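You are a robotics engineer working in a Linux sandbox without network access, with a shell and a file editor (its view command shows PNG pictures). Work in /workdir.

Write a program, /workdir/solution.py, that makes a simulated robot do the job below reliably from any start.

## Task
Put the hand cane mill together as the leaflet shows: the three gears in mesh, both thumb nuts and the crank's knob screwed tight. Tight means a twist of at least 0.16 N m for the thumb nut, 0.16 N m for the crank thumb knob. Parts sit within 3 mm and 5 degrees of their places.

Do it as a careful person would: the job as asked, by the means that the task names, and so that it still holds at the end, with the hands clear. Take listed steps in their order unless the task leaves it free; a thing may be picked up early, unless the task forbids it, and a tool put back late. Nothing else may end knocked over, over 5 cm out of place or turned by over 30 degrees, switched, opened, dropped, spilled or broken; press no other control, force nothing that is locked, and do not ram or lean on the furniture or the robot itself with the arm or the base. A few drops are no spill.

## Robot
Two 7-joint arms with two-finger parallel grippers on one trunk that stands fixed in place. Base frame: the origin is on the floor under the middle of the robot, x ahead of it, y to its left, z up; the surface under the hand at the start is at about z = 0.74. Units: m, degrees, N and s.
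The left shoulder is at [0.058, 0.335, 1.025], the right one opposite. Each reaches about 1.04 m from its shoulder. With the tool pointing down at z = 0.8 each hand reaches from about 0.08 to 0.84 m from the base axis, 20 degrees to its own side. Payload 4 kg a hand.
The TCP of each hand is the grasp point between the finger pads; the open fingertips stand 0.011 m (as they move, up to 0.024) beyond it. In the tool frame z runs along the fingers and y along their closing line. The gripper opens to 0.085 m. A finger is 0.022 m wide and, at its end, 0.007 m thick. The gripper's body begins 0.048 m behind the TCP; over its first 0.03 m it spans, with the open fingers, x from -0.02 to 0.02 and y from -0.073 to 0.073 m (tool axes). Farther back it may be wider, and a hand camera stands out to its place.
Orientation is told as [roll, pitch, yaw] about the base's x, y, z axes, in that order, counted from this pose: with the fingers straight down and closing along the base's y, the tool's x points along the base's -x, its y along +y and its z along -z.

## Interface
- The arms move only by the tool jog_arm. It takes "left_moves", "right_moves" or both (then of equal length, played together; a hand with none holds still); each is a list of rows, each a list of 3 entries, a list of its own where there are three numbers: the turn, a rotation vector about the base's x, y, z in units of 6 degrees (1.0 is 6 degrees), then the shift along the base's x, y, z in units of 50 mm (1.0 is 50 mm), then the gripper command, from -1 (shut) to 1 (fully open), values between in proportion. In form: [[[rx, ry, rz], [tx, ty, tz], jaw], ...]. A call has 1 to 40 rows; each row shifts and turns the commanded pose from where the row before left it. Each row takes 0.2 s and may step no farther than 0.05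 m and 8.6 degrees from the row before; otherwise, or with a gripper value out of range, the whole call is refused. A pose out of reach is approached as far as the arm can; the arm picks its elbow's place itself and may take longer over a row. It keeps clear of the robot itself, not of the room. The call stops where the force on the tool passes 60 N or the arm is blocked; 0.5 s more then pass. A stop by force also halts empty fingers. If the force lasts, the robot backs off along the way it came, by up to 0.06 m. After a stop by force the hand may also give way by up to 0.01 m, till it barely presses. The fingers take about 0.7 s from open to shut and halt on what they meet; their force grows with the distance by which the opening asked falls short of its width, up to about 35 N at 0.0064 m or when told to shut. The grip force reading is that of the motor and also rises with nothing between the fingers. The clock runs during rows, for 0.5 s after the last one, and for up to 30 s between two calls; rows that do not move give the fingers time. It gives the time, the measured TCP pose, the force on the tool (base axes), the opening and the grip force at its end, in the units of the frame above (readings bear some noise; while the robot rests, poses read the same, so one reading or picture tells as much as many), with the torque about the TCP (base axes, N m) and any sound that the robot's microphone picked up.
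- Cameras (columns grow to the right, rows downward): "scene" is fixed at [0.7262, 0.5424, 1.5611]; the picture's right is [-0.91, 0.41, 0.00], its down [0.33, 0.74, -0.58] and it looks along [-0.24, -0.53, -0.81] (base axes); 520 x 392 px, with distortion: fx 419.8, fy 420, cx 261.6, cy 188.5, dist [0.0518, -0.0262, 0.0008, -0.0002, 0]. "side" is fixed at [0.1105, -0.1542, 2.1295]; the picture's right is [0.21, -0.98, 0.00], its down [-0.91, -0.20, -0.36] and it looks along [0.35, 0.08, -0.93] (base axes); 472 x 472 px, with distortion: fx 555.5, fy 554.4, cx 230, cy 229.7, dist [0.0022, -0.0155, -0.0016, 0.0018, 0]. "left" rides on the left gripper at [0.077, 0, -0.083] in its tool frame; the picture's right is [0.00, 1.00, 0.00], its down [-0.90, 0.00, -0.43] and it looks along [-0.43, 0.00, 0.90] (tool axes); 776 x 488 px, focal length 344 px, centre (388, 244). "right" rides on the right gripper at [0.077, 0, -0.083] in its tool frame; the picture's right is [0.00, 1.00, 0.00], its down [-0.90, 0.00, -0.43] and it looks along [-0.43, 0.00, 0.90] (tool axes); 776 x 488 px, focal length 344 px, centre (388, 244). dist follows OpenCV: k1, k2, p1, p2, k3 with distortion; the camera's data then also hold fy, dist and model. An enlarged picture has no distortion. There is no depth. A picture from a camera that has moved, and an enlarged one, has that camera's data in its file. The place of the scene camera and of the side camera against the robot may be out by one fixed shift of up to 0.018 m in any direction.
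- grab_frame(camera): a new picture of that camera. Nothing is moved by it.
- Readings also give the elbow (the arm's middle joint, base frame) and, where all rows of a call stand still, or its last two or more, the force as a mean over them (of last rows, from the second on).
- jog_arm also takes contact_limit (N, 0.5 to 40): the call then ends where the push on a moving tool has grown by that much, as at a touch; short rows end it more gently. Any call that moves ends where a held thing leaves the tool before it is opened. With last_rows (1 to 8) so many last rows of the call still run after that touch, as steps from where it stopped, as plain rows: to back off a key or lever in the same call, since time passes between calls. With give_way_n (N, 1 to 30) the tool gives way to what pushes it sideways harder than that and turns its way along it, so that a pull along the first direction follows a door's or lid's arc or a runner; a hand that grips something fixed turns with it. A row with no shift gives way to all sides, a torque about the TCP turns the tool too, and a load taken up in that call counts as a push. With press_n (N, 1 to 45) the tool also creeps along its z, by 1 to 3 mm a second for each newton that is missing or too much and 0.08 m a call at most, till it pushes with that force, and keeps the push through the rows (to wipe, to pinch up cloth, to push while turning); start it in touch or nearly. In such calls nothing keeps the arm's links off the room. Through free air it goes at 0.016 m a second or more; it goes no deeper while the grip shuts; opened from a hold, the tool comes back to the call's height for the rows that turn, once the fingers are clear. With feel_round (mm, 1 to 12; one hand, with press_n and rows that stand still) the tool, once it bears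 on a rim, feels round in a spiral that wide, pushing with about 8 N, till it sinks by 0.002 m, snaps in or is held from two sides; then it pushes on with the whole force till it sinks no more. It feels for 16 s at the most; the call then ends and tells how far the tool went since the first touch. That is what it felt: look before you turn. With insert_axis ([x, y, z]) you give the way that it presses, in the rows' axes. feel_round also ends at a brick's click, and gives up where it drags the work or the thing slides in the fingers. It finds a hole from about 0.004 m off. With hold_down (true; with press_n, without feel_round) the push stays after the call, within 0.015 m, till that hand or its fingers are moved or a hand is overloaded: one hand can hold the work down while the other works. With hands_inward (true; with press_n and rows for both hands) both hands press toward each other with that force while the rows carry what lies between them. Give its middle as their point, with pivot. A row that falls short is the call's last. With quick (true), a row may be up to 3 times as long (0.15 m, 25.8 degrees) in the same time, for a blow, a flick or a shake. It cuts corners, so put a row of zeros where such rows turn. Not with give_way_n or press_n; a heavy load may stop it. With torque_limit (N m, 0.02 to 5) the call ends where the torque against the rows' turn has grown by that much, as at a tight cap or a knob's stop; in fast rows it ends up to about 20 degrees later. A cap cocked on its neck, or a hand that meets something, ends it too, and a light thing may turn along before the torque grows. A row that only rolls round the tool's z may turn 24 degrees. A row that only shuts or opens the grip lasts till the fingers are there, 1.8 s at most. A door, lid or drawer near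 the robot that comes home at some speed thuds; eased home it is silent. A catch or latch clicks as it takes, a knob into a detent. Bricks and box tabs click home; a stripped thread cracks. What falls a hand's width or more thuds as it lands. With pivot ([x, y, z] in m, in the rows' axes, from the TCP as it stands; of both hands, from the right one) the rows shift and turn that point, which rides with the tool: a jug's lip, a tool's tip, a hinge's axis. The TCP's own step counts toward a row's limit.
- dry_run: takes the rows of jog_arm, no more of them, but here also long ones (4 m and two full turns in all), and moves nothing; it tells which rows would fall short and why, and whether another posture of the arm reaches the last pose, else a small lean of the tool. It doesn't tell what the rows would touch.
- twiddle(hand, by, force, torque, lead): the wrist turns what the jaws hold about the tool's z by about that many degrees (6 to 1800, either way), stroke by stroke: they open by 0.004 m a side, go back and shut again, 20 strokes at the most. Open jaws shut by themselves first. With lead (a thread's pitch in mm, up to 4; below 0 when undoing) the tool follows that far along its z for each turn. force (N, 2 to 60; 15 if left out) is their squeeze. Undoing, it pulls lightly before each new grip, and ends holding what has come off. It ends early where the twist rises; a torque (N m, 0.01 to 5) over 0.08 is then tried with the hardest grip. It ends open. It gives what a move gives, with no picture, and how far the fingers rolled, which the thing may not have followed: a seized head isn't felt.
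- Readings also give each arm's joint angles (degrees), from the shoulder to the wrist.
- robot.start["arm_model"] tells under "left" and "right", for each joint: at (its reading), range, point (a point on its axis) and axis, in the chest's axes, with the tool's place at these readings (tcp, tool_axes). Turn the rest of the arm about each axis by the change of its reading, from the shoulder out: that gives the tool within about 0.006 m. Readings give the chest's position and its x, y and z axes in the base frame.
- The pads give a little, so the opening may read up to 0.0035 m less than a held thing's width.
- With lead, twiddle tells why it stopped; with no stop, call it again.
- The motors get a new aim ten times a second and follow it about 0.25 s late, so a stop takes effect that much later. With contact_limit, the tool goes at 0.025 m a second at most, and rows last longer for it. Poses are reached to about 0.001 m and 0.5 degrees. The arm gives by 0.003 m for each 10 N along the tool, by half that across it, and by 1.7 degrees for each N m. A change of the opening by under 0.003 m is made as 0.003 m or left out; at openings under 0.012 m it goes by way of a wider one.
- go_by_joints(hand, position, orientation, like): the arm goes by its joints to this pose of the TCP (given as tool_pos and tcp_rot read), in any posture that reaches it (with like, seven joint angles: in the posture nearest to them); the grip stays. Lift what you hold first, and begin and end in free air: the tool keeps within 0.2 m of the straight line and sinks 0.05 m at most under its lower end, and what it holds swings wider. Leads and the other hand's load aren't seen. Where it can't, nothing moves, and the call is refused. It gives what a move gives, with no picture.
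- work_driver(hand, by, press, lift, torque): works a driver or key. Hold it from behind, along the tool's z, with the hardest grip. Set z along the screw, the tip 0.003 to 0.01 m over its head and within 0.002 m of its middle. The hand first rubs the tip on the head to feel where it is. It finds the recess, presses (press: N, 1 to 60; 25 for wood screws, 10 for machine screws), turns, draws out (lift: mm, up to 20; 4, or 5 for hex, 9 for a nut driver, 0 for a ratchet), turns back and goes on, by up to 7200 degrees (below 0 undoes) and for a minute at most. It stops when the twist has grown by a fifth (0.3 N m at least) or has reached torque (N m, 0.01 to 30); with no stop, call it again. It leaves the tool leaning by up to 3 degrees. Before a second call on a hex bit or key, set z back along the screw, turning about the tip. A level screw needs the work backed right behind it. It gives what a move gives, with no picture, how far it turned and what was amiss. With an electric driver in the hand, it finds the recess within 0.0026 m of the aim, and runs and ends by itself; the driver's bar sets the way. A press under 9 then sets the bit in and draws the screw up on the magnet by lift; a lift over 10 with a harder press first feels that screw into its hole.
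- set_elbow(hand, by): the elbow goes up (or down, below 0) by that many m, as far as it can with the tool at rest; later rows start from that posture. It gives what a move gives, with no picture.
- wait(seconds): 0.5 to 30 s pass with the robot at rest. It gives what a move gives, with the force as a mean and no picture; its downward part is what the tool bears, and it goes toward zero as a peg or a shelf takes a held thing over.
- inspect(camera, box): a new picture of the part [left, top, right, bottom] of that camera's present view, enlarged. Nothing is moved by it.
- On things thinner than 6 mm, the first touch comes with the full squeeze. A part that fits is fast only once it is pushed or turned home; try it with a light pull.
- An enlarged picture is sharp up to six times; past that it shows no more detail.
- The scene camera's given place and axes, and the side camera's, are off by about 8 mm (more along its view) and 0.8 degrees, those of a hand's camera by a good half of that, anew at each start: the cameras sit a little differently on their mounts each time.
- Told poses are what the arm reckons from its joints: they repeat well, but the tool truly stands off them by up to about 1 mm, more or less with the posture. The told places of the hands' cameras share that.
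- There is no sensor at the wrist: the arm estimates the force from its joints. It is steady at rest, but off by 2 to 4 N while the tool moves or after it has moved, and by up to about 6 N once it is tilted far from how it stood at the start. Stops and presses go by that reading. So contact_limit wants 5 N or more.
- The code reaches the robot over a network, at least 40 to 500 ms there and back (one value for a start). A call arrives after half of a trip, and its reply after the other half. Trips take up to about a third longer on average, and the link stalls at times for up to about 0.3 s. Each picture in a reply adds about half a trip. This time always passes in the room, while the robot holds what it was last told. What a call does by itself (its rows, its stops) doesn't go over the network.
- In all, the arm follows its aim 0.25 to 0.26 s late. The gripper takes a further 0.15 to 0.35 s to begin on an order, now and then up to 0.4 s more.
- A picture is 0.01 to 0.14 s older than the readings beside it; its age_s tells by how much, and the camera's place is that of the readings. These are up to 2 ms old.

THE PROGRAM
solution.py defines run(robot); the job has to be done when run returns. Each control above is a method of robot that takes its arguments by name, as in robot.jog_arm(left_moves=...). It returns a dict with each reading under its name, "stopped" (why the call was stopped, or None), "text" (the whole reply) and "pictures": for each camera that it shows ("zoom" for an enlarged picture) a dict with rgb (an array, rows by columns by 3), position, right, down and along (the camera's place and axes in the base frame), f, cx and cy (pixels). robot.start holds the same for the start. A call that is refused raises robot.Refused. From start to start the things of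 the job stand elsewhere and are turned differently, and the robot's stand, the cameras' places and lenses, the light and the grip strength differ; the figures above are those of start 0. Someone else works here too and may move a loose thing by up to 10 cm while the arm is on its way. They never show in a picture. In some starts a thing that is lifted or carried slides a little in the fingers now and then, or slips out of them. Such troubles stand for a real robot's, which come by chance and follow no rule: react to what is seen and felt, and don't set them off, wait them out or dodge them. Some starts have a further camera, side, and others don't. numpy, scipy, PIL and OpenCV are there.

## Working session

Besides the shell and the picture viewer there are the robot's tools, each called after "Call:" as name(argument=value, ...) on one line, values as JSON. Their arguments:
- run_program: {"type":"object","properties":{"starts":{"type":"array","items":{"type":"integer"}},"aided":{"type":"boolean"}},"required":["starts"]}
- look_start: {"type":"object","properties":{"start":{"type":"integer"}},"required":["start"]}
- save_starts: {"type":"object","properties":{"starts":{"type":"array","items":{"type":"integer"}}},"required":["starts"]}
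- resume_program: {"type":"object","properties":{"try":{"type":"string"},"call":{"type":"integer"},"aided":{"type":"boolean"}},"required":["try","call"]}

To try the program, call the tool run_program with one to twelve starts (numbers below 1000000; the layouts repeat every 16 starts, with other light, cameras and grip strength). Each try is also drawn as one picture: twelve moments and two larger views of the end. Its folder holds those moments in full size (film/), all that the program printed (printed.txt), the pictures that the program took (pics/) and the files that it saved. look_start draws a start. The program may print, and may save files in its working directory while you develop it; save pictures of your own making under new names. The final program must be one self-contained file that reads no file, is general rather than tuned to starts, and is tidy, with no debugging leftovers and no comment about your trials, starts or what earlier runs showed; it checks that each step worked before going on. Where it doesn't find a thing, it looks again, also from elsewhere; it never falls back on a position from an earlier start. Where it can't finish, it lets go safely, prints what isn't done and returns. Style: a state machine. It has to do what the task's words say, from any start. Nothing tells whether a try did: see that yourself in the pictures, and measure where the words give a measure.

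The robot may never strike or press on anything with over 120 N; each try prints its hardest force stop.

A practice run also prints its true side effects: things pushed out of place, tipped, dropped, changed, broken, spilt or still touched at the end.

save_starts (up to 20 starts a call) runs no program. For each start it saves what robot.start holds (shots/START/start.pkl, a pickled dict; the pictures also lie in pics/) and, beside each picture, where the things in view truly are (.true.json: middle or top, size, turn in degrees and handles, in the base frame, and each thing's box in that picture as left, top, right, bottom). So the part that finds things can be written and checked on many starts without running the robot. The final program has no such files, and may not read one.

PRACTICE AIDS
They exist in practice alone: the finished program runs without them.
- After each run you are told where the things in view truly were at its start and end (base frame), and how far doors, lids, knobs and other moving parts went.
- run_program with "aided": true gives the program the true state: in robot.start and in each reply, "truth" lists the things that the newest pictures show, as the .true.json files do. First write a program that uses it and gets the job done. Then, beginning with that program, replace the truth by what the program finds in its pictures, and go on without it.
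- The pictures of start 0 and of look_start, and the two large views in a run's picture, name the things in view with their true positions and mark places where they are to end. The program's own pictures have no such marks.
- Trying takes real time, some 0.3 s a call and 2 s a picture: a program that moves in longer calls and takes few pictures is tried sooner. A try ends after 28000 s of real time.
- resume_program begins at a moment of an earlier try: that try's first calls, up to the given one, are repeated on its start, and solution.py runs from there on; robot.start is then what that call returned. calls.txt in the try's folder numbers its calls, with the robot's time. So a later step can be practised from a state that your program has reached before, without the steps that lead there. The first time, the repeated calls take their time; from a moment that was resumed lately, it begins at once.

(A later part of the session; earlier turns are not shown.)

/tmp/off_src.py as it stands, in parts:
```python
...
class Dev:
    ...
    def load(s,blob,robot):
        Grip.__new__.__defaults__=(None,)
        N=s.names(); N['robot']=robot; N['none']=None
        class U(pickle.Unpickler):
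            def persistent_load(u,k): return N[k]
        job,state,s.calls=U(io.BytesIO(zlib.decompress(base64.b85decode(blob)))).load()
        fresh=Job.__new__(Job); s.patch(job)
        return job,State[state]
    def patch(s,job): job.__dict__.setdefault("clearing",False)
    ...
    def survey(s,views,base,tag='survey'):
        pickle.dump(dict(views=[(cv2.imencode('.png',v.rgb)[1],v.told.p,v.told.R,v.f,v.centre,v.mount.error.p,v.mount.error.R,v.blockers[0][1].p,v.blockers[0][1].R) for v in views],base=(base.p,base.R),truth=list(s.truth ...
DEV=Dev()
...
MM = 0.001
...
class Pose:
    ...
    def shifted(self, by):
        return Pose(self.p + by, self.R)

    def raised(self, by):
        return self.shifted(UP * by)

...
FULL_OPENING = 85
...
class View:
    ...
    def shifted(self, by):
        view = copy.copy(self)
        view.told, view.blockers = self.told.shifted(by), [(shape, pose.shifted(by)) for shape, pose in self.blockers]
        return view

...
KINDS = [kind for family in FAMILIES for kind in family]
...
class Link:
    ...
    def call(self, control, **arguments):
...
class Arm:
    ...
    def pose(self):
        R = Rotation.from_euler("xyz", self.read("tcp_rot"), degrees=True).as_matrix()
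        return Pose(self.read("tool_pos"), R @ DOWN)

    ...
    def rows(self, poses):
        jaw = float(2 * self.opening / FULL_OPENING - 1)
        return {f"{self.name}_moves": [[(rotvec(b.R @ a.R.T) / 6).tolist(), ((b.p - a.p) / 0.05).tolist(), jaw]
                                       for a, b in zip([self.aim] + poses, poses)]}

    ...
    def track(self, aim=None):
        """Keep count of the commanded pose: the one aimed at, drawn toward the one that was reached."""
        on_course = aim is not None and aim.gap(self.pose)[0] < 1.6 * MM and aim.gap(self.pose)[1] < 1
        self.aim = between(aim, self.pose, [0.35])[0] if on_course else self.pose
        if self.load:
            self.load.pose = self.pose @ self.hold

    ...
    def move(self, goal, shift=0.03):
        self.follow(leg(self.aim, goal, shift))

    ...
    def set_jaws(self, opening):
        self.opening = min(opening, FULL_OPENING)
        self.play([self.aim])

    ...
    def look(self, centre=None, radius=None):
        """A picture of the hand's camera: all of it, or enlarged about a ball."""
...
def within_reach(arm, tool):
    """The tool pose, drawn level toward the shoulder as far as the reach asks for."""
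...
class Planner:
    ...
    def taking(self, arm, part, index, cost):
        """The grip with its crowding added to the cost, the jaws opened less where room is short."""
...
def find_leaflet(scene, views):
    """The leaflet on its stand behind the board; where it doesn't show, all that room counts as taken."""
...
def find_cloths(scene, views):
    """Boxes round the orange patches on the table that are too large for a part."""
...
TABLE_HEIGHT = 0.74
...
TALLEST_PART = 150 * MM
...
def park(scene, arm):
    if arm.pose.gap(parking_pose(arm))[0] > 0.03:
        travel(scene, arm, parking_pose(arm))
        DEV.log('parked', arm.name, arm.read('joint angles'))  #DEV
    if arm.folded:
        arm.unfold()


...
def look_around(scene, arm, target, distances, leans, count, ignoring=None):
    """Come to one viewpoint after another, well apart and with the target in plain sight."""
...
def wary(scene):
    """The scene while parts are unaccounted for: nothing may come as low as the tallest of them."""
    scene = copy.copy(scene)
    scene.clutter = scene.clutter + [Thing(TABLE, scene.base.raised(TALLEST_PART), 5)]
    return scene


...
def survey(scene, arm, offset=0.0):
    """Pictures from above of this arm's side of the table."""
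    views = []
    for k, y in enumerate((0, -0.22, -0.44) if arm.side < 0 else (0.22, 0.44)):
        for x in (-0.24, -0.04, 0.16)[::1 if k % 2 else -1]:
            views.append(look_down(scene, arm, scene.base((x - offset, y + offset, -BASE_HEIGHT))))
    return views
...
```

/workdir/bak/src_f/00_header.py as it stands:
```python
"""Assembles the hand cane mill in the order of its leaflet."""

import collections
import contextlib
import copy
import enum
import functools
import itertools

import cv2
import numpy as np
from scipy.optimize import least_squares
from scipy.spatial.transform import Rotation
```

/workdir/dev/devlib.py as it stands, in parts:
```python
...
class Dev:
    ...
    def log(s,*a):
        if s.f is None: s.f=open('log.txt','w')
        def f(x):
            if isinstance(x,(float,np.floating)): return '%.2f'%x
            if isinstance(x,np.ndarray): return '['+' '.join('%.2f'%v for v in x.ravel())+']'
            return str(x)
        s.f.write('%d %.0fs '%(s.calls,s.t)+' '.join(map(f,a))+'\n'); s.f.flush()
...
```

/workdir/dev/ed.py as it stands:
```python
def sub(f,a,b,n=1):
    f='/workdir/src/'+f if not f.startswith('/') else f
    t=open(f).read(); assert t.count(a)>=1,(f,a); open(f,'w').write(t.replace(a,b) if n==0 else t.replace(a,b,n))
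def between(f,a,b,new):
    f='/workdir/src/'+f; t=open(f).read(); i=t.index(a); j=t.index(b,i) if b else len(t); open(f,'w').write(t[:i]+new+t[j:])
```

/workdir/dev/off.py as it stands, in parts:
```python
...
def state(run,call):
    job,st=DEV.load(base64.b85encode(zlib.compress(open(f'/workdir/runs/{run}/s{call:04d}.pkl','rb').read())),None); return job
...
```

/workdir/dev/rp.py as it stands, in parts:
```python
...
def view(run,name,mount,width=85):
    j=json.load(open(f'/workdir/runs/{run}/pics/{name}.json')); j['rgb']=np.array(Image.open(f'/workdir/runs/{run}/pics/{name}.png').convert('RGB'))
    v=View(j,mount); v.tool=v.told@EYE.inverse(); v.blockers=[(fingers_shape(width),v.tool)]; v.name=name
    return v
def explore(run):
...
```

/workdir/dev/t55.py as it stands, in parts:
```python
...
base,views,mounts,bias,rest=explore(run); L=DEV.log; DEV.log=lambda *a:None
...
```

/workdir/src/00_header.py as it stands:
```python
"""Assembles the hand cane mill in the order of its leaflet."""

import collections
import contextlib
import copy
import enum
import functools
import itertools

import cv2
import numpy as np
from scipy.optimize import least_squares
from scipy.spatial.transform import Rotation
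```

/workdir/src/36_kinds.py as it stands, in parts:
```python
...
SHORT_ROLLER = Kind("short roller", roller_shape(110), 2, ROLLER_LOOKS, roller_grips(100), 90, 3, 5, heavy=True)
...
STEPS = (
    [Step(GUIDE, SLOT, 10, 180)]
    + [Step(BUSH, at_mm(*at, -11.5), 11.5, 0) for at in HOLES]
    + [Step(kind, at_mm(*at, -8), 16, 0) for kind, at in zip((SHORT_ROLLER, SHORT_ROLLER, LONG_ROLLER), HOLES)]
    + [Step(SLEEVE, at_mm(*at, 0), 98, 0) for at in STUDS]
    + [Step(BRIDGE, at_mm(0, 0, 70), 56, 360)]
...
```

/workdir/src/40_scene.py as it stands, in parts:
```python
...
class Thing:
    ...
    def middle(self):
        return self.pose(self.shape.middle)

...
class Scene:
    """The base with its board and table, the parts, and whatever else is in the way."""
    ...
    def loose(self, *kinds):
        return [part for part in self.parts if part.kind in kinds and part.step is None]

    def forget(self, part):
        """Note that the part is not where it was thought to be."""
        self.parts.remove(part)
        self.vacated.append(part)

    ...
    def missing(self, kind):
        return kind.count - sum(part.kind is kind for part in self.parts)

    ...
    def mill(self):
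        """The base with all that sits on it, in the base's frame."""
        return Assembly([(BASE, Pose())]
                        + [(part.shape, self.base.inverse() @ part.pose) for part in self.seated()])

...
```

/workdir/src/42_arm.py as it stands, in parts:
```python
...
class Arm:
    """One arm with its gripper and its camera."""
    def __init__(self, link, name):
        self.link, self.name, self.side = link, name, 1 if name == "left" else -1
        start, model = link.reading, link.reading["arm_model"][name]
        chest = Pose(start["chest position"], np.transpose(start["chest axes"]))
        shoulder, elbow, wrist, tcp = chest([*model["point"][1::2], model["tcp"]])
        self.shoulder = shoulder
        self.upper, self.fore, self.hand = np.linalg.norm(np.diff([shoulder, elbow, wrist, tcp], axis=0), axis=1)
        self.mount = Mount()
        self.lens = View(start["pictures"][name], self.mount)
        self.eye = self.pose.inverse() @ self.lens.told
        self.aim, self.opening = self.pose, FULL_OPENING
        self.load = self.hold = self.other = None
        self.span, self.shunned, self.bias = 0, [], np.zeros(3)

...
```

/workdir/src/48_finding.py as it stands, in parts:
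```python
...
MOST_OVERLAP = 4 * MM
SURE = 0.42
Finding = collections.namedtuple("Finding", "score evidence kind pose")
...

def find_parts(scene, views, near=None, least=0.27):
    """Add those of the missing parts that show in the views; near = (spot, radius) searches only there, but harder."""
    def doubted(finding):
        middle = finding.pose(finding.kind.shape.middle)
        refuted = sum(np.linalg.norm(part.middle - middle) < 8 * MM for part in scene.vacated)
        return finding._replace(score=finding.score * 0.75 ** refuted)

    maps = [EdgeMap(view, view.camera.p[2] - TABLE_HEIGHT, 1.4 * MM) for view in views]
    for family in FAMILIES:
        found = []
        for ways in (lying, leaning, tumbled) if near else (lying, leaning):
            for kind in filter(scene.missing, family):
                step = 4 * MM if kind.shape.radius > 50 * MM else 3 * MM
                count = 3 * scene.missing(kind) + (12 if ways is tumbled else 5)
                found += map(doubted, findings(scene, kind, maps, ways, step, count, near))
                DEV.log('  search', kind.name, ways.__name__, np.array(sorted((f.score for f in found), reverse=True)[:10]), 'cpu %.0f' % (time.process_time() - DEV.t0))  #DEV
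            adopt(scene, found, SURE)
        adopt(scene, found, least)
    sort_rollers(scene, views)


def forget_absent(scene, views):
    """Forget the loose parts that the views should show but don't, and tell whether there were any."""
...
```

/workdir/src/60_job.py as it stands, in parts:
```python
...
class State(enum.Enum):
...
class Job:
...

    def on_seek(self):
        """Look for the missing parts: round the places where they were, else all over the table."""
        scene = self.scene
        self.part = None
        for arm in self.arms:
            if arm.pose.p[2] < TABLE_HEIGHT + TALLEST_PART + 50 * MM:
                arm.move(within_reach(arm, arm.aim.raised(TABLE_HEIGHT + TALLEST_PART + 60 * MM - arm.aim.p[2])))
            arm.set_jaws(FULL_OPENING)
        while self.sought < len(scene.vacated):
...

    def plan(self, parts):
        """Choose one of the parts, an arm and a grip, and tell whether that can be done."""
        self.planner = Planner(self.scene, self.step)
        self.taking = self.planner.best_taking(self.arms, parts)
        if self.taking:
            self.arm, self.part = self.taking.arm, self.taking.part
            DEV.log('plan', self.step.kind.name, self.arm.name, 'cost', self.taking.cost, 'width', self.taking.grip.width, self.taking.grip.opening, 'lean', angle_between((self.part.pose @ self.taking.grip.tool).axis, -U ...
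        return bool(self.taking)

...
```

```bash
cd /workdir; cat dev/ed.py dev/rp.py dev/t55.py dev/t44.py dev/build.py; cat dev/devlib.py
```

```text
def sub(f,a,b,n=1):
    f='/workdir/src/'+f if not f.startswith('/') else f
    t=open(f).read(); assert t.count(a)>=1,(f,a); open(f,'w').write(t.replace(a,b) if n==0 else t.replace(a,b,n))
def between(f,a,b,new):
    f='/workdir/src/'+f; t=open(f).read(); i=t.index(a); j=t.index(b,i) if b else len(t); open(f,'w').write(t[:i]+new+t[j:])
# offline replay from the pictures of a run
from off import *
EYE=Pose((0.077,0,-0.083),nearest_rotation(np.column_stack([[0,1,0],[-0.9,0,-0.43],[-0.43,0,0.9]])))
def pics(run):
    fs=[os.path.basename(f)[:-4] for f in glob.glob(f'/workdir/runs/{run}/pics/*.png') if '/000_' not in f]
    return sorted(fs,key=lambda n:int(n.split('_')[0]))
def view(run,name,mount,width=85):
    j=json.load(open(f'/workdir/runs/{run}/pics/{name}.json')); j['rgb']=np.array(Image.open(f'/workdir/runs/{run}/pics/{name}.png').convert('RGB'))
    v=View(j,mount); v.tool=v.told@EYE.inverse(); v.blockers=[(fingers_shape(width),v.tool)]; v.name=name
    return v
def explore(run):
    names=pics(run); v=view(run,names[0],Mount())
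    poses=[Pose((.62,-.17,.77),turn_z(yaw)) for yaw in range(-12,12,3)]
    pl=best_placings([EdgeMap(v,0.4,2.5*MM)],BASE,poses,grid_shifts(0.24,0.005),3,0.03)
    fit=max((sight_base(v,p) for _,p in pl),key=lambda f:f.support); base=Pose((*fit.pose.p[:2],.77),turn_z(fit.pose.yaw))
    k=1; views=[]; mounts={}; bias={}
    for side in('right','left'):
        m=mounts[side]=Mount(); z=[]; c=Calibration(m,base)
        while names[k].endswith('zoom'): z.append(names[k]); k+=1
        for n in z[1:]:
            w=view(run,n,m); c.note_base(w,sight_base(w,base),CLOSE_SIGHT)
        c.solve(); v=view(run,z[0],m,55); c.note_pads(v,v.tool,55.6); c.solve()
        taken=[view(run,n,m) for n in names[k:k+(9 if side=='right' else 6)]]; k+=len(taken); c.refine(taken)
        if side=='right': base=c.base
        bias[side]=c.base.p-base.p; views+=[w.shifted(-bias[side]) for w in taken]
    return base,views,mounts,bias,names[k:]
if __name__=='__main__':
  for run in sys.argv[2:]:
    print(run); base,views,mounts,bias,rest=explore(run)
    if sys.argv[1]=='find':
        scene=Scene(base); scene.clutter=[find_leaflet(scene,views),*find_cloths(scene,views)]
        find_parts(scene,views)
        sheet([overlay(v,[(t.shape,t.pose) for t in scene.parts+scene.clutter]) for v in views],4,width=1800)
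from rp import *
run='024_start133'; DEV.t0=time.process_time()
base,views,mounts,bias,rest=explore(run); L=DEV.log; DEV.log=lambda *a:None
scene=Scene(base); scene.clutter=[find_leaflet(scene,views),*find_cloths(scene,views)]; find_parts(scene,views); DEV.log=L
for st in STEPS[:5]:
    p=min(scene.loose(st.kind),key=lambda p:p.middle[1]); p.step=st; p.pose=base@st.seat
scene.forget(scene.loose(SHORT_ROLLER)[0])
V=[view(run,n,mounts['right']) for n in('355_right','358_right','362_right')]
find_parts(scene,V,(np.array([.62,-.05,.76]),.2))
sheet([overlay(v,[(t.shape,t.pose) for t in scene.parts]) for v in V],2)
from sv import *
import re
DEV.log=lambda *a:None
for run in sys.argv[1:]:
    L=open(f'/workdir/runs/{run}/log.txt').read().split('\n'); ent=None; out=[]
    for l in L:
        m=re.match(r'(\d+) \d+s == EXAMINE',l)
        if m: ent=int(m[1])
        m=re.match(r'(\d+) \d+s examined ([a-z ]+) ([-\d.]+) \[(.*)\] tilt ([\d.]+)',l)
        if m:
            job=state(run,ent); part=job.part
            if part is None: continue
            V,b,T=load_survey(f'{run}/exam{int(m[1]):04d}.pkl')
            f=identify(job.scene,part,V); d=(f.pose(f.kind.shape.middle)-part.middle)*1000
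            old=np.array(m[4].split(),float)
            if abs(f.pose.tilt-float(m[5]))>3 or np.linalg.norm(d-old)>1 or abs(f.score-float(m[3]))>.06 or f.kind.name!=m[2]:
                print(run,m[1],m[2],'old',m[3],old,m[5],'new',f.kind.name,round(f.score,2),d.round(1),round(f.pose.tilt,1),flush=True)
            out.append(1)
    print(run,len(out),flush=True)
import sys,glob,os,zlib,base64
A=sys.argv[1:]; final='final' in A
out=''
for f in sorted(glob.glob('/workdir/src/*.py')):
    t=open(f).read()
    if final: t=''.join(l for l in t.splitlines(True) if not l.rstrip().endswith('#DEV'))
    out+=t
    if f.endswith('00_header.py') and not final: out+=open('/workdir/dev/devlib.py').read()
if not final:
    out+='\n\ndef run(robot):\n    try: Job(robot).run()\n    except SystemExit: pass\n'
if 'resume' in A:
    run,call=A[A.index('resume')+1:][:2]
    blob=base64.b85encode(zlib.compress(open(f'/workdir/runs/{run}/s{int(call):04d}.pkl','rb').read()))
    out+=f'\n\nBLOB={blob!r}\ndef resume(job,state): DEV.first=state; job.run()\ndef run(robot):\n    try: resume(*DEV.load(BLOB,robot))\n    except SystemExit: pass\n'
for a in A:
    if a.endswith('.py'): out+='\n\n'+open(a).read()
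    if a.startswith('stop='): out+='\nDEV.stop=%s\n'%a[5:]
open('/workdir/solution.py','w').write(out.rstrip()+'\n'); compile(out,'solution.py','exec'); print(out.count('\n'),'lines',len(out),'bytes')
# ---- development aids
import pickle, time, io, base64, zlib
class Dev:
    def __init__(s): s.f=None; s.n=0; s.t=0; s.calls=0; s.t0=time.process_time(); s.truth={}; s.stop=99; s.verbose=False; s.states=True
    def log(s,*a):
        if s.f is None: s.f=open('log.txt','w')
        def f(x):
            if isinstance(x,(float,np.floating)): return '%.2f'%x
            if isinstance(x,np.ndarray): return '['+' '.join('%.2f'%v for v in x.ravel())+']'
            return str(x)
        s.f.write('%d %.0fs '%(s.calls,s.t)+' '.join(map(f,a))+'\n'); s.f.flush()
    def called(s,control,arguments,reply):
        s.calls+=1; s.t=reply.get('t',s.t)
        for t in reply.get('truth',[]): s.truth[t['name'],tuple(t['centre'])]=t
        special=control=='twiddle' or any(k in arguments for k in('press_n','torque_limit','give_way_n'))
        if special or s.verbose and control=='jog_arm':
            s.log('   text',control,' | '.join(l for l in reply['text'].split('\n') if not l.startswith(('left_','right_','chest','t:','truth')))[:330])
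        elif reply.get('stopped') and 'changed by as much' not in str(reply['stopped']): s.log('   stopped',control,str(reply['stopped'])[:200])
        for k in reply:
            if ('sound' in k or 'heard' in k) and reply[k]: s.log('   SOUND',k,reply[k])
        if control=='dry_run' and any('fall short' in k for k in reply): s.log('   dry',reply['text'][:300].replace('\n',' | '))
    def show(s,tag,view,items,others=()):
        im=view.rgb.copy()
        for shape,pose in items:
            for u in view.project(pose(view.visible_edges(shape,pose,others)[0])):
                cv2.circle(im,(int(round(u[0]*8)),int(round(u[1]*8))),5,(255,0,255),-1,cv2.LINE_AA,3)
        cv2.putText(im,'%d %s'%(s.calls,tag),(4,22),0,.75,(255,255,0),2)
        cv2.imwrite('o%04d_%s.jpg'%(s.calls,tag.replace(' ','_')),im[...,::-1],[1,85])
    def joints(s,arm):
        sp,ln,sw,b,r=arm.posture(arm.pose); s.log('   joints',arm.name,arm.read('joint angles'),'model spare',sp*1000,'swivel',sw,'bend',b,'roll',r*arm.side)
    def names(s):
        N={k:v for k,v in globals().items() if isinstance(v,(type,Shape,Kind,Placing)) and getattr(v,'__module__',__name__)==__name__}
        for k,st in enumerate(STEPS): N['step%d'%k]=st
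        for k in KINDS: N['shape '+k.name]=k.shape; N['looks '+k.name]=k.looks
        return N
    def save(s,job,state):
        N={id(v):k for k,v in s.names().items()}
        class P(pickle.Pickler):
            def persistent_id(p,o):
                if o is job.link.robot: return 'robot'
                if isinstance(o,Planner): return None
                if isinstance(o,np.ndarray) and o.dtype==np.uint8 and o.size>1e5: return 'none'
                if isinstance(o,np.ndarray) and o.dtype==np.float32 and o.size>1e5: return 'none'
                return N.get(id(o))
        pl=getattr(job,'planner',None); keep=pl and pl.checked
        if pl: pl.checked={}
        with open('s%04d.pkl'%s.calls,'wb') as f: P(f).dump((job,state.name,s.calls))
        if pl: pl.checked=keep
    def load(s,blob,robot):
        Grip.__new__.__defaults__=(None,)
        N=s.names(); N['robot']=robot; N['none']=None
        class U(pickle.Unpickler):
            def persistent_load(u,k): return N[k]
        job,state,s.calls=U(io.BytesIO(zlib.decompress(base64.b85decode(blob)))).load()
        fresh=Job.__new__(Job); s.patch(job)
        return job,State[state]
    def patch(s,job): job.__dict__.setdefault("clearing",False)
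    def enter(s,job,state):
        s.log('==',state.name,job.step.kind.name if job.step and state.name!='CHOOSE' else '','cpu %.0f'%(time.process_time()-s.t0))
        if job.scene and s.states: s.save(job,state)
        if state.name=='CHOOSE' and job.scene and len(job.scene.seated())>=s.stop: raise SystemExit
    def survey(s,views,base,tag='survey'):
        pickle.dump(dict(views=[(cv2.imencode('.png',v.rgb)[1],v.told.p,v.told.R,v.f,v.centre,v.mount.error.p,v.mount.error.R,v.blockers[0][1].p,v.blockers[0][1].R) for v in views],base=(base.p,base.R),truth=list(s.truth.values())),open('%s%04d.pkl'%(tag,s.calls),'wb'))
DEV=Dev()
```

```bash
cd /workdir/dev; cat > /tmp/e1.py <<'EOF'
import sys; sys.path.insert(0,'/workdir/dev')
from ed import *
between('60_job.py','    def on_seek(self):','    def plan(self, parts):','''    def search(self, views, near):
        """Take stock of what the views show; the longer a part is missed, the fainter a sign of it counts."""
        DEV.survey(views, self.scene.base)  #DEV
        forget_absent(self.scene, views)
        find_parts(self.scene, views, near, FAINT - 0.03 * self.searches)
        self.sought = max(self.sought, len(self.scene.vacated) * (near is None))

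    def search_round(self, spot, leans, count):
        scene, arm = wary(self.scene), min(self.arms, key=lambda arm: np.linalg.norm(arm.shoulder - spot))
        park(scene, arm.other)
        self.search([arm.look().shifted(-arm.bias) for _ in look_around(scene, arm, spot, (0.33, 0.38), leans, count)],
                    (spot, 0.2))

    def on_seek(self):
        """Look for the missing parts: round the places where they were, else all over the table and behind the mill."""
        scene = self.scene
        self.part = None
        for arm in self.arms:
            if arm.pose.p[2] < TABLE_HEIGHT + TALLEST_PART + 50 * MM:
                arm.move(within_reach(arm, arm.aim.raised(TABLE_HEIGHT + TALLEST_PART + 60 * MM - arm.aim.p[2])))
            arm.set_jaws(FULL_OPENING)
        while self.sought < len(scene.vacated):
            part, self.sought = scene.vacated[self.sought], self.sought + 1
            if scene.missing(part.kind):
                self.search_round(np.append(part.middle[:2], TABLE_HEIGHT + 20 * MM), (0, 20, 30), 3)
        if any(map(scene.missing, KINDS)):
            offset, views = 0.08 * ((self.searches + 1) % 3 - 0.5), []
            for arm in self.arms:
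                park(wary(scene), arm.other)
                views += [view.shifted(-arm.bias) for view in survey(wary(scene), arm, offset)]
            self.search(views, (scene.base.p, 1.0) if self.searches else None)
            if any(map(scene.missing, KINDS)):
                self.search_round(scene.base.p, (25, 40, 50), 5)
            self.searches, self.sought = self.searches + 1, len(scene.vacated)
        return State.CHOOSE

''')
sub('60_job.py','''        self.sought = max(self.sought, len(self.scene.vacated) * (near is None))
''','')
sub('48_finding.py','SURE = 0.42','SURE, FAINT = 0.42, 0.27')
sub('48_finding.py','near=None, least=0.27','near=None, least=FAINT')
EOF
python3 /tmp/e1.py; cat off.py; time python3 t55.py 2>&1 | tail -12
```

```text
import sys,glob,os,types,zlib,base64,json
import numpy as np
np.set_printoptions(precision=3,suppress=True,linewidth=160)
src=''
for f in sorted(glob.glob('/workdir/src/*.py')):
    src+=open(f).read()
    if f.endswith('00_header.py'): src+=open('/workdir/dev/devlib.py').read()
open('/tmp/off_src.py','w').write(src)
exec(compile(src,'/tmp/off_src.py','exec'))
DEV.f=sys.stdout; DEV.show=lambda *a,**k:None
from PIL import Image
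def state(run,call):
    job,st=DEV.load(base64.b85encode(zlib.compress(open(f'/workdir/runs/{run}/s{call:04d}.pkl','rb').read())),None); return job
def overlay(view,items,scale=1,crop=False,others=()):
    im=cv2.resize(view.rgb,None,fx=scale,fy=scale,interpolation=cv2.INTER_CUBIC).copy(); U=[]
    for s,pose in items:
        P,T=view.visible_edges(s,pose,others)
        uv=(view.project(pose(P))+0.5)*scale-0.5; U.append(uv)
        for u in uv: cv2.circle(im,(int(round(u[0]*8)),int(round(u[1]*8))),5,(255,0,255),-1,cv2.LINE_AA,3)
    if crop and sum(map(len,U)):
        U=np.vstack(U); a=np.maximum(U.min(0)-25,0).astype(int); b=(U.max(0)+25).astype(int); im=im[a[1]:b[1],a[0]:b[0]]
    return im
def sheet(ims,cols,out='/tmp/a.png',width=None):
    rows=[]
    for i in range(0,len(ims),cols):
        r=ims[i:i+cols]; h=max(x.shape[0] for x in r)
        rows.append(np.hstack([np.pad(x,((0,h-x.shape[0]),(0,2),(0,0))) for x in r]))
    w=max(r.shape[1] for r in rows)
    M=np.vstack([np.pad(r,((0,2),(0,w-r.shape[1]),(0,0))) for r in rows])
    if width and M.shape[1]>width: M=cv2.resize(M,None,fx=width/M.shape[1],fy=width/M.shape[1],interpolation=cv2.INTER_AREA)
    Image.fromarray(M).save(out)
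0 0s calib 3 0 mount [5.45 -0.84 0.69] [-0.08 -0.19 0.38] base [628.82 -180.94 770.14] 0.30 discord 0.29
0 0s pads 0.75 [-0.04 -0.06 -0.21]
0 0s calib 3 1 mount [5.53 -0.99 0.87] [-0.10 -0.20 0.39] base [628.84 -180.96 769.98] 0.29 discord 0.28
0 0s calib 8 1 mount [5.69 -1.01 0.89] [-0.12 -0.20 0.66] base [628.75 -181.05 769.98] 0.06 discord 0.33
0 0s calib 3 0 mount [-6.42 -5.03 5.18] [0.07 0.21 -0.17] base [627.22 -179.08 769.99] -0.02 discord 0.52
0 0s pads 0.88 [0.52 0.10 -0.83]
0 0s calib 3 1 mount [-6.51 -4.97 6.17] [0.04 0.22 -0.14] base [627.08 -179.14 769.03] -0.06 discord 0.51
0 0s calib 6 1 mount [-6.49 -4.94 6.16] [0.05 0.16 -0.26] base [627.04 -178.93 769.03] 0.08 discord 0.59
0 0s   search short roller lying [0.07 0.00 0.00 0.00 0.00 0.00 0.00 0.00] cpu 87
0 0s   search short roller leaning [0.14 0.07 0.00 0.00 0.00 0.00 0.00 0.00 0.00 0.00] cpu 96
0 0s   search short roller tumbled [0.48 0.47 0.29 0.27 0.27 0.23 0.22 0.22 0.22 0.21] cpu 132
0 0s found short roller 0.48 [602.62 -65.31 790.17] tilt 49.65
real	2m13.605s
user	2m0.800s
sys	0m13.428s
```

```bash
cd /workdir/runs; ls | tr '\n' ' '; echo; for d in 019* 020* 022* 023*; do [ -f $d/log.txt ] && grep -H -B3 -A6 "stopped jog_arm.*left the tool" $d/log.txt | grep -v "held same" | cut -c1-200 | grep -E "==|left the tool|SOUND|TROUBLE" | head -12; done | head -90; for d in 024*; do echo $d; cat $d/printed.txt | cut -c1-160; done
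```

```text
002_start0 003_start0 004_start0 004_start16 004_start32 005_start1 005_start11 005_start12 005_start13 005_start14 005_start2 005_start3 005_start6 005_start7 005_start9 007_start0 008_start0 008_start15 008_start4 009_start0 009_start4 010_start0 010_start15 010_start4 010_start8 011_start15 011_start4 011_start8 012_start15 013_start15 014_start15 015_start15 016_start15 017_start48 017_start49 017_start50 017_start62 018_start70 019_start65 019_start67 019_start69 019_start70 019_start71 019_start73 019_start74 019_start75 019_start76 019_start77 019_start78 020_start81 020_start82 020_start83 020_start84 020_start85 020_start88 020_start90 020_start92 020_start93 020_start94 020_start95 021_start81 022_start102 022_start103 022_start104 022_start105 022_start107 022_start108 022_start109 022_start110 022_start113 022_start97 022_start99 023_start97 024_start128 024_start129 024_start130 024_start132 024_start133 024_start136 024_start138 024_start139 024_start141 024_start142 024_start143 
019_start65/log.txt-98 200s == AIM cane guide cpu 84
019_start65/log.txt:100 203s    stopped jog_arm stopped in row 5 (left hand): the held thing left the tool; the commanded pose is now the measured one
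019_start65/log.txt-100 203s TROUBLE the left arm was stopped: stopped in row 5 (left hand): the held thing left the tool; the commanded pose is now the measured one
019_start65/log.txt-100 203s == RECOVER cane guide cpu 84
019_start65/log.txt-104 210s == CHECK cane guide cpu 84
019_start65/log.txt-105 210s == CHOOSE  cpu 84
019_start71/log.txt-129 240s == CARRY bronze bush cpu 88
019_start71/log.txt:131 242s    stopped jog_arm stopped in row 5 (right hand): the held thing left the tool; the commanded pose is now the measured one
019_start71/log.txt-131 242s TROUBLE the right arm was stopped: stopped in row 5 (right hand): the held thing left the tool; the commanded pose is now the measured one
019_start71/log.txt-131 242s == RECOVER bronze bush cpu 89
019_start71/log.txt-135 248s == SEEK bronze bush cpu 89
019_start71/log.txt-146 264s == CHOOSE  cpu 90
019_start71/log.txt-235 399s == TAKE bronze bush cpu 110
019_start71/log.txt:243 414s    stopped jog_arm stopped in row 6 (right hand): the held thing left the tool; the commanded pose is now the measured one
019_start71/log.txt-243 414s TROUBLE the right arm was stopped: stopped in row 6 (right hand): the held thing left the tool; the commanded pose is now the measured one
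019_start71/log.txt-243 414s == RECOVER bronze bush cpu 111
019_start71/log.txt-247 421s == SEEK bronze bush cpu 111
019_start71/log.txt-259 437s == CHOOSE  cpu 112
019_start74/log.txt-174 292s == CARRY bronze bush cpu 92
019_start74/log.txt:176 296s    stopped jog_arm stopped in row 12 (right hand): the held thing left the tool; the commanded pose is now the measured one
019_start74/log.txt-176 296s    SOUND heard thud
019_start74/log.txt-176 296s TROUBLE the right arm was stopped: stopped in row 12 (right hand): the held thing left the tool; the commanded pose is now the measured one
019_start74/log.txt-176 296s == RECOVER bronze bush cpu 92
019_start74/log.txt-180 302s == SEEK bronze bush cpu 92
019_start76/log.txt-97 207s == CARRY cane guide cpu 95
019_start76/log.txt:99 211s    stopped jog_arm stopped in row 7 (right hand): the held thing left the tool; the commanded pose is now the measured one
019_start76/log.txt-99 211s    SOUND heard thud
019_start76/log.txt-99 211s TROUBLE the right arm was stopped: stopped in row 7 (right hand): the held thing left the tool; the commanded pose is now the measured one
019_start76/log.txt-99 211s == RECOVER cane guide cpu 95
019_start76/log.txt-103 218s == SEEK cane guide cpu 95
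019_start77/log.txt-250 407s == CARRY short roller cpu 107
019_start77/log.txt:252 412s    stopped jog_arm stopped in row 19 (left hand): the held thing left the tool; the commanded pose is now the measured one
019_start77/log.txt-252 412s    SOUND heard thud
019_start77/log.txt-252 412s TROUBLE the left arm was stopped: stopped in row 19 (left hand): the held thing left the tool; the commanded pose is now the measured one
019_start77/log.txt-252 412s == RECOVER short roller cpu 107
019_start77/log.txt-256 419s == SEEK short roller cpu 107
020_start85/log.txt-328 662s == TAKE long roller cpu 154
020_start85/log.txt:336 680s    stopped jog_arm stopped in row 6 (left hand): the held thing left the tool; the commanded pose is now the measured one
020_start85/log.txt-336 680s TROUBLE the left arm was stopped: stopped in row 6 (left hand): the held thing left the tool; the commanded pose is now the measured one
020_start85/log.txt-336 680s == RECOVER long roller cpu 154
020_start85/log.txt-340 688s == SEEK long roller cpu 154
020_start85/log.txt-351 703s == CHOOSE  cpu 158
020_start88/log.txt-404 694s == TAKE mill bridge cpu 126
020_start88/log.txt:412 712s    stopped jog_arm stopped in row 5 (right hand): the held thing left the tool; the commanded pose is now the measured one
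020_start88/log.txt-412 712s TROUBLE the right arm was stopped: stopped in row 5 (right hand): the held thing left the tool; the commanded pose is now the measured one
020_start88/log.txt-412 712s == RECOVER mill bridge cpu 126
020_start88/log.txt-416 719s == SEEK mill bridge cpu 126
020_start88/log.txt-428 739s == CHOOSE  cpu 129
020_start88/log.txt-446 769s == CARRY mill bridge cpu 131
020_start88/log.txt:448 772s    stopped jog_arm stopped in row 5 (right hand): the held thing left the tool; the commanded pose is now the measured one
020_start88/log.txt-448 772s TROUBLE the right arm was stopped: stopped in row 5 (right hand): the held thing left the tool; the commanded pose is now the measured one
020_start88/log.txt-448 772s == RECOVER mill bridge cpu 131
020_start88/log.txt-452 779s == SEEK mill bridge cpu 131
020_start88/log.txt-463 796s == CHOOSE  cpu 133
020_start90/log.txt-116 225s == TAKE bronze bush cpu 80
020_start90/log.txt:124 241s    stopped jog_arm stopped in row 5 (right hand): the held thing left the tool; the commanded pose is now the measured one
020_start90/log.txt-124 241s TROUBLE the right arm was stopped: stopped in row 5 (right hand): the held thing left the tool; the commanded pose is now the measured one
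020_start90/log.txt-124 241s == RECOVER bronze bush cpu 81
020_start90/log.txt-128 248s == SEEK bronze bush cpu 81
020_start94/log.txt-586 1333s == CARRY brass gear cpu 216
020_start94/log.txt:588 1335s    stopped jog_arm stopped in row 7 (right hand): the held thing left the tool; the commanded pose is now the measured one
020_start94/log.txt-588 1335s TROUBLE the right arm was stopped: stopped in row 7 (right hand): the held thing left the tool; the commanded pose is now the measured one
020_start94/log.txt-588 1335s == RECOVER brass gear cpu 216
020_start94/log.txt-592 1341s == SEEK brass gear cpu 216
020_start94/log.txt-604 1357s == CHOOSE  cpu 217
020_start94/log.txt-622 1382s == CARRY brass gear cpu 220
020_start94/log.txt:624 1384s    stopped jog_arm stopped in row 7 (right hand): the held thing left the tool; the commanded pose is now the measured one
020_start94/log.txt-624 1384s TROUBLE the right arm was stopped: stopped in row 7 (right hand): the held thing left the tool; the commanded pose is now the measured one
020_start94/log.txt-624 1384s == RECOVER brass gear cpu 220
020_start94/log.txt-628 1389s == SEEK brass gear cpu 220
020_start94/log.txt-640 1405s == CHOOSE  cpu 221
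020_start95/log.txt-86 150s == TAKE cane guide cpu 78
020_start95/log.txt:94 165s    stopped jog_arm stopped in row 6 (left hand): the held thing left the tool; the commanded pose is now the measured one
020_start95/log.txt-94 165s TROUBLE the left arm was stopped: stopped in row 6 (left hand): the held thing left the tool; the commanded pose is now the measured one
020_start95/log.txt-94 165s == RECOVER cane guide cpu 78
020_start95/log.txt-98 171s == SEEK cane guide cpu 78
020_start95/log.txt-110 187s == CHOOSE  cpu 81
022_start110/log.txt-262 567s == CARRY short roller cpu 191
022_start110/log.txt:264 570s    stopped jog_arm stopped in row 4 (right hand): the held thing left the tool; the commanded pose is now the measured one
022_start110/log.txt-264 570s TROUBLE the right arm was stopped: stopped in row 4 (right hand): the held thing left the tool; the commanded pose is now the measured one
022_start110/log.txt-264 570s == RECOVER short roller cpu 191
022_start110/log.txt-268 578s == SEEK short roller cpu 191
022_start110/log.txt-279 596s == CHOOSE  cpu 195
022_start99/log.txt-276 576s == TAKE short roller cpu 137
022_start99/log.txt:284 604s    stopped jog_arm stopped in row 6 (left hand): the held thing left the tool; the commanded pose is now the measured one
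022_start99/log.txt-284 604s TROUBLE the left arm was stopped: stopped in row 6 (left hand): the held thing left the tool; the commanded pose is now the measured one
022_start99/log.txt-284 604s == RECOVER short roller cpu 137
022_start99/log.txt-288 612s == SEEK short roller cpu 137
022_start99/log.txt-365 780s == CARRY long roller cpu 164
022_start99/log.txt:367 784s    stopped jog_arm stopped in row 7 (left hand): the held thing left the tool; the commanded pose is now the measured one
024_start128
take: the bronze bush is not between the fingers
examine: the bronze bush is not where it was
024_start129
screw: the thumb nut is not between the fingers
check: the thumb nut is not home
024_start130
024_start132
take: the bronze bush is not between the fingers
examine: the bronze bush is not where it was
examine: the long roller was taken for another roller
024_start133
carry: the left arm was stopped: stopped in row 19 (left hand): the held thing left the tool; the commanded pose is now the measured one
not done: the short roller is not fitted
not done: the long roller is not fitted
not done: the spacer sleeve is not fitted
not done: the spacer sleeve is not fitted
not done: the mill bridge is not fitted
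not done: the thumb nut is not fitted
not done: the thumb nut is not fitted
not done: the brass gear is not fitted
not done: the brass gear is not fitted
not done: the brass gear is not fitted
not done: the mill crank is not fitted
not done: the crank thumb knob is not fitted
024_start136
take: the thumb nut is not between the fingers
examine: the thumb nut is not where it was
024_start138
024_start139
examine: the right camera finds no place to look from
examine: the right camera finds no place to look from
examine: the right camera finds no place to look from
examine: the right camera finds no place to look from
examine: the right camera finds no place to look from
examine: the bronze bush is not where it was
examine: the bronze bush is not where it was
pass: the left arm was stopped: stopped in row 5 (left hand): the held thing left the tool; the commanded pose is now the measured one
take: the right arm was stopped: stopped in row 6 (right hand): the held thing left the tool; the commanded pose is now the measured one
examine: the brass gear is not where it was
not done: the brass gear is not fitted
not done: the brass gear is not fitted
not done: the mill crank is not fitted
not done: the crank thumb knob is not fitted
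024_start141
024_start142
aim: the right arm was stopped: stopped in row 5 (right hand): the held thing left the tool; the commanded pose is now the measured one
024_start143
```

```bash
cd /workdir/dev; diff ../bak/src_f/48_finding.py ../src/48_finding.py | head -120; grep -n "attitudes" ../bak/src_f/*.py
```

```text
4a5
> SURE, FAINT = 0.42, 0.27
14,16c15,17
< def attitudes(kind, tilt):
<     """The part resting at this tilt in all headings."""
<     shape, step = kind.shape, np.degrees(3.5 * MM / kind.shape.radius)
---
> def attitudes(kind, tilt, spins=(0,), spacing=3.5 * MM):
>     """The part resting at this tilt in all headings, its ends that far apart from one to the next."""
>     step = np.degrees(spacing / kind.shape.radius)
19c20
<         turns = [turn_z(a) @ turn((1, 0, 0), tilt) @ turn_z(b) for a in headings for b in kind.looks.spins]
---
>         turns = [turn_z(a) @ turn((1, 0, 0), tilt) @ turn_z(b) for a in headings for b in spins]
21c22
<         spins = np.arange(0, kind.period, step) if kind.period > 90 else kind.looks.spins
---
>         spins = np.arange(0, kind.period, step) if kind.period > 90 else spins
23c24,42
<     return [resting(shape, R) for R in turns]
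---
>     return [resting(kind.shape, R) for R in turns]
> 
> 
> def lying(kind):
>     return [attitudes(kind, tilt, kind.looks.spins) for tilt in kind.looks.rests]
> 
> 
> def leaning(kind):
>     return [attitudes(kind, tilt, kind.looks.spins) for tilt in kind.looks.leans]
> 
> 
> def tumbled(kind):
>     """However the part may have come to rest after a fall, against the mill or on it."""
>     step = max(9, int(np.degrees(5 * MM / kind.shape.radius)))
>     if kind.period <= 90:
>         return [attitudes(kind, tilt, kind.looks.spins[::2]) for tilt in range(step, 176, step)]
>     last = 176 if kind is GUIDE else 120 if kind is CRANK else 80
>     return [attitudes(kind, tilt, (spin,), 5 * MM)
>             for tilt in range(step, last, step) for spin in range(0, kind.period, 30)]
36c55
< def likely_poses(scene, kind, maps, tilts, step, near):
---
> def likely_poses(scene, kind, maps, ways, step, near):
41,42c60
<         for tilt in tilts if len(grid) else ():
<             poses = attitudes(kind, tilt)
---
>         for poses in ways(kind) if len(grid) else ():
95c113
< def findings(scene, kind, maps, tilts, step, count, near=None, end_mm=0.5):
---
> def findings(scene, kind, maps, ways, step, count, near=None, end_mm=0.5):
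97,98c115,116
<     chosen = []
<     for _, pose in likely_poses(scene, kind, maps, tilts, step, near):
---
>     chosen, most_rivals = [], count if near and near[1] < FAR else 6 if ways is tumbled else 3
>     for _, pose in likely_poses(scene, kind, maps, ways, step, near):
101c119
<         if len(chosen) < count and len(rivals) < (count if near and near[1] < FAR else 3):
---
>         if len(chosen) < count and len(rivals) < most_rivals:
153,154c171,180
< def find_parts(scene, views, near=None):
<     """Add those of the missing parts that show in the views."""
---
> def adopt(scene, found, least):
>     """Take the best findings for the missing parts, as far as they are rated above least and have room."""
>     for score, _, kind, pose in sorted(found, key=lambda finding: -finding.score):
>         if score > least and scene.missing(kind) and scene.overlap(kind, pose) < MOST_OVERLAP:
>             scene.parts.append(Part(kind, pose))
>             DEV.log('found', kind.name, score, pose(kind.shape.middle) * 1000, 'tilt', pose.tilt)  #DEV
> 
> 
> def find_parts(scene, views, near=None, least=FAINT):
>     """Add those of the missing parts that show in the views; near = (spot, radius) searches only there, but harder."""
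161c187
<     for family, leaning in itertools.product(FAMILIES, (False, True)):
---
>     for family in FAMILIES:
163,172c189,196
<         for kind in filter(scene.missing, family):
<             tilts = kind.looks.leans if leaning else kind.looks.rests
<             step = 4 * MM if kind.shape.radius > 50 * MM else 3 * MM
<             found += findings(scene, kind, maps, tilts, step, 3 * scene.missing(kind) + 5, near)
<         DEV.log('  search', family[0].name, leaning, sorted((round(f.score, 2) for f in found), reverse=True)[:12]) if found else 0  #DEV
<         for score, _, kind, pose in sorted(map(doubted, found), key=lambda finding: -finding.score):
<             if score > 0.27 and scene.missing(kind) and scene.overlap(kind, pose) < MOST_OVERLAP:
<                 scene.parts.append(Part(kind, pose))
<                 DEV.log('found', kind.name, score, pose(kind.shape.middle) * 1000, 'tilt', pose.tilt)  #DEV
<                 scene.parts[-1].score = score  #DEV
---
>         for ways in (lying, leaning, tumbled) if near else (lying, leaning):
>             for kind in filter(scene.missing, family):
>                 step = 4 * MM if kind.shape.radius > 50 * MM else 3 * MM
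>                 count = 3 * scene.missing(kind) + (12 if ways is tumbled else 5)
>                 found += map(doubted, findings(scene, kind, maps, ways, step, count, near))
>                 DEV.log('  search', kind.name, ways.__name__, np.array(sorted((f.score for f in found), reverse=True)[:10]), 'cpu %.0f' % (time.process_time() - DEV.t0))  #DEV
>             adopt(scene, found, SURE)
>         adopt(scene, found, least)
208,212c232,237
<     near, found = (part.middle, (18 if part.kind in ROLLERS else 9) * MM), []
<     for kind in family:
<         for tilts in kind.looks.rests, kind.looks.leans:
<             found += findings(scene, kind, maps, tilts, 1.8 * MM, 4, near, 0.2)
<         found.append(judge(scene, kind, part.pose, views, 0.2))
---
>     near = part.middle, (18 if part.kind in ROLLERS else 9) * MM
>     found = [judge(scene, kind, part.pose, views, 0.2) for kind in family]
>     for ways in lying, leaning, tumbled:
>         if ways is not tumbled or max(finding.score for finding in found) < 0.55:
>             for kind in family:
>                 found += findings(scene, kind, maps, ways, 1.8 * MM, 4, near, 0.2)
../bak/src_f/44_planning.py:286:    rests = [attitudes(kind, tilt)[0].spun(spin) for tilt in kind.looks.rests
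../bak/src_f/48_finding.py:14:def attitudes(kind, tilt):
../bak/src_f/48_finding.py:42:            poses = attitudes(kind, tilt)
```

```bash
cd /workdir/dev; (timeout 570 python3 t44.py 022_start102 022_start110 022_start99 > /tmp/o1.txt 2>&1 &); timeout 570 python3 rp.py find 024_start129 024_start141 024_start142 024_start138 2>&1 | grep -E "found|^024|leaflet" | awk '/found/{printf "%s ", $(NF-5); next} {print ""; print}' ; cat /tmp/o1.txt
```

```text
024_start129

0 0s leaflet 0.92 [161.24 -0.57 -28.54] 0.03
0.71 0.49 0.48 0.46 0.75 0.75 0.74 0.67 0.87 0.82 0.61 0.54 0.50 0.63 0.51 0.66 0.54 
024_start141

0 0s leaflet 0.82 [207.83 -7.02 -29.72] -8.58
0.74 0.54 0.54 0.48 0.72 0.74 0.68 0.68 0.84 0.81 0.52 0.51 0.40 0.61 0.77 0.68 0.67 
024_start142

0 0s leaflet 0.86 [161.12 -0.15 -29.71] 0.06
0.77 0.53 0.48 0.53 0.70 0.73 0.70 0.63 0.89 0.76 0.58 0.56 0.54 0.62 0.74 0.73 0.70 
024_start138

0 0s leaflet 0.86 [161.52 -0.42 -29.01] 0.08
0.73 0.57 0.48 0.47 0.74 0.75 0.73 0.72 0.88 0.82 0.57 0.52 0.51 0.67 0.66 0.68 0.64 022_start102 17
022_start110 24
022_start99 20
```

```bash
cd /workdir/dev; cat > t56.py <<'EOF'
from rp import *
import pickle
job=state('022_start102',int(sorted(glob.glob('/workdir/runs/022_start102/s0*.pkl'))[0][-8:-4]))
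run='024_start133'; DEV.t0=time.process_time(); L=DEV.log; DEV.log=lambda *a:None
base,views,mounts,bias,rest=explore(run)
scene=Scene(base); scene.clutter=[find_leaflet(scene,views),*find_cloths(scene,views)]; find_parts(scene,views); 
for st in STEPS[:5]:
    p=min(scene.loose(st.kind),key=lambda p:p.middle[1]); p.step=st; p.pose=base@st.seat
scene.forget(scene.loose(SHORT_ROLLER)[0])
V=[view(run,n,mounts['right']) for n in('355_right','358_right','362_right')]
find_parts(scene,V,(np.array([.62,-.05,.76]),.2)); DEV.log=L
job.scene=scene; job.step=STEPS[5]
print(job.plan(scene.loose(SHORT_ROLLER)), time.process_time()-DEV.t0)
print(job.taking.grip.hold.p, job.taking.grip.width)
EOF
python3 t56.py
cat > drop.py <<'EOF'
import random
_play, _enter = Arm.play, DEV.enter
class Drop: done=set(); first=None; rng=None; job=None; state=None; want={}
def enter(job,state):
    Drop.job,Drop.state=job,state.name
    if Drop.rng is None:
        Drop.rng=random.Random(str(job.link.reading['left_tool_pos'])+str(job.link.reading['chest position'])+str(int(job.link.reading['pictures']['left']['rgb'].sum())))
        Drop.want={k:Drop.rng.choice(['CARRY','CARRY','AIM']) for k in range(17) if Drop.rng.random()<0.42}
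        DEV.log('DROPS',Drop.want)
    _enter(job,state)
DEV.enter=enter
def play(self,poses,**options):
    job=Drop.job; k=STEPS.index(job.step) if job and job.step and any(job.step is s for s in STEPS) and False else next((i for i,s in enumerate(STEPS) if job and job.step is s),None)
    if (self.load and not options and len(poses)>6 and k in Drop.want and k not in Drop.done and self.other.load is None and not job.clearing
        and (Drop.state==Drop.want[k] or Drop.state=='PASS' and Drop.rng.random()<.3)):
        Drop.done.add(k); n=min(len(poses)-2,76); j=Drop.rng.randrange(n//4,n-1)
        if j>36: _play(self,poses[:36]); poses=poses[36:]; j-=36
        j=min(j,36); rows=self.rows(poses[:j+4]); R=rows[self.name+'_moves']
        for row in R[j:]: row[2]=float(2*min(self.span+8,85)/85-1)
        DEV.log('DROP',self.load.kind.name,Drop.state,'at',(poses[min(j+2,len(poses)-1)]@self.hold)(self.load.shape.middle)*1000,'base',job.scene.base.p*1000)
        print('DROP',k,Drop.state)
        self.link.call('jog_arm',**rows); self.track(); self.link.call('jog_arm',**self.rows([self.aim])); self.track()
        return 'the held thing left the tool'
    return _play(self,poses,**options)
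Arm.play=play
EOF
cd ..; python3 dev/build.py dev/drop.py; df -h /workdir | tail -1; du -sh runs
```

```text
79 0s plan short roller right cost 62.34 width 14 24 lean 51.08 at [602.62 -65.31 790.17] tilt 49.65
True 145.94827166
[ 0.015 -0.     0.102] 14
2857 lines 133862 bytes
/dev/vda        252G  8.1G   74G  10% /
6.6G	runs
```

```bash
cd /workdir; cp -r src bak/src_g
```

```text
(no output)
```

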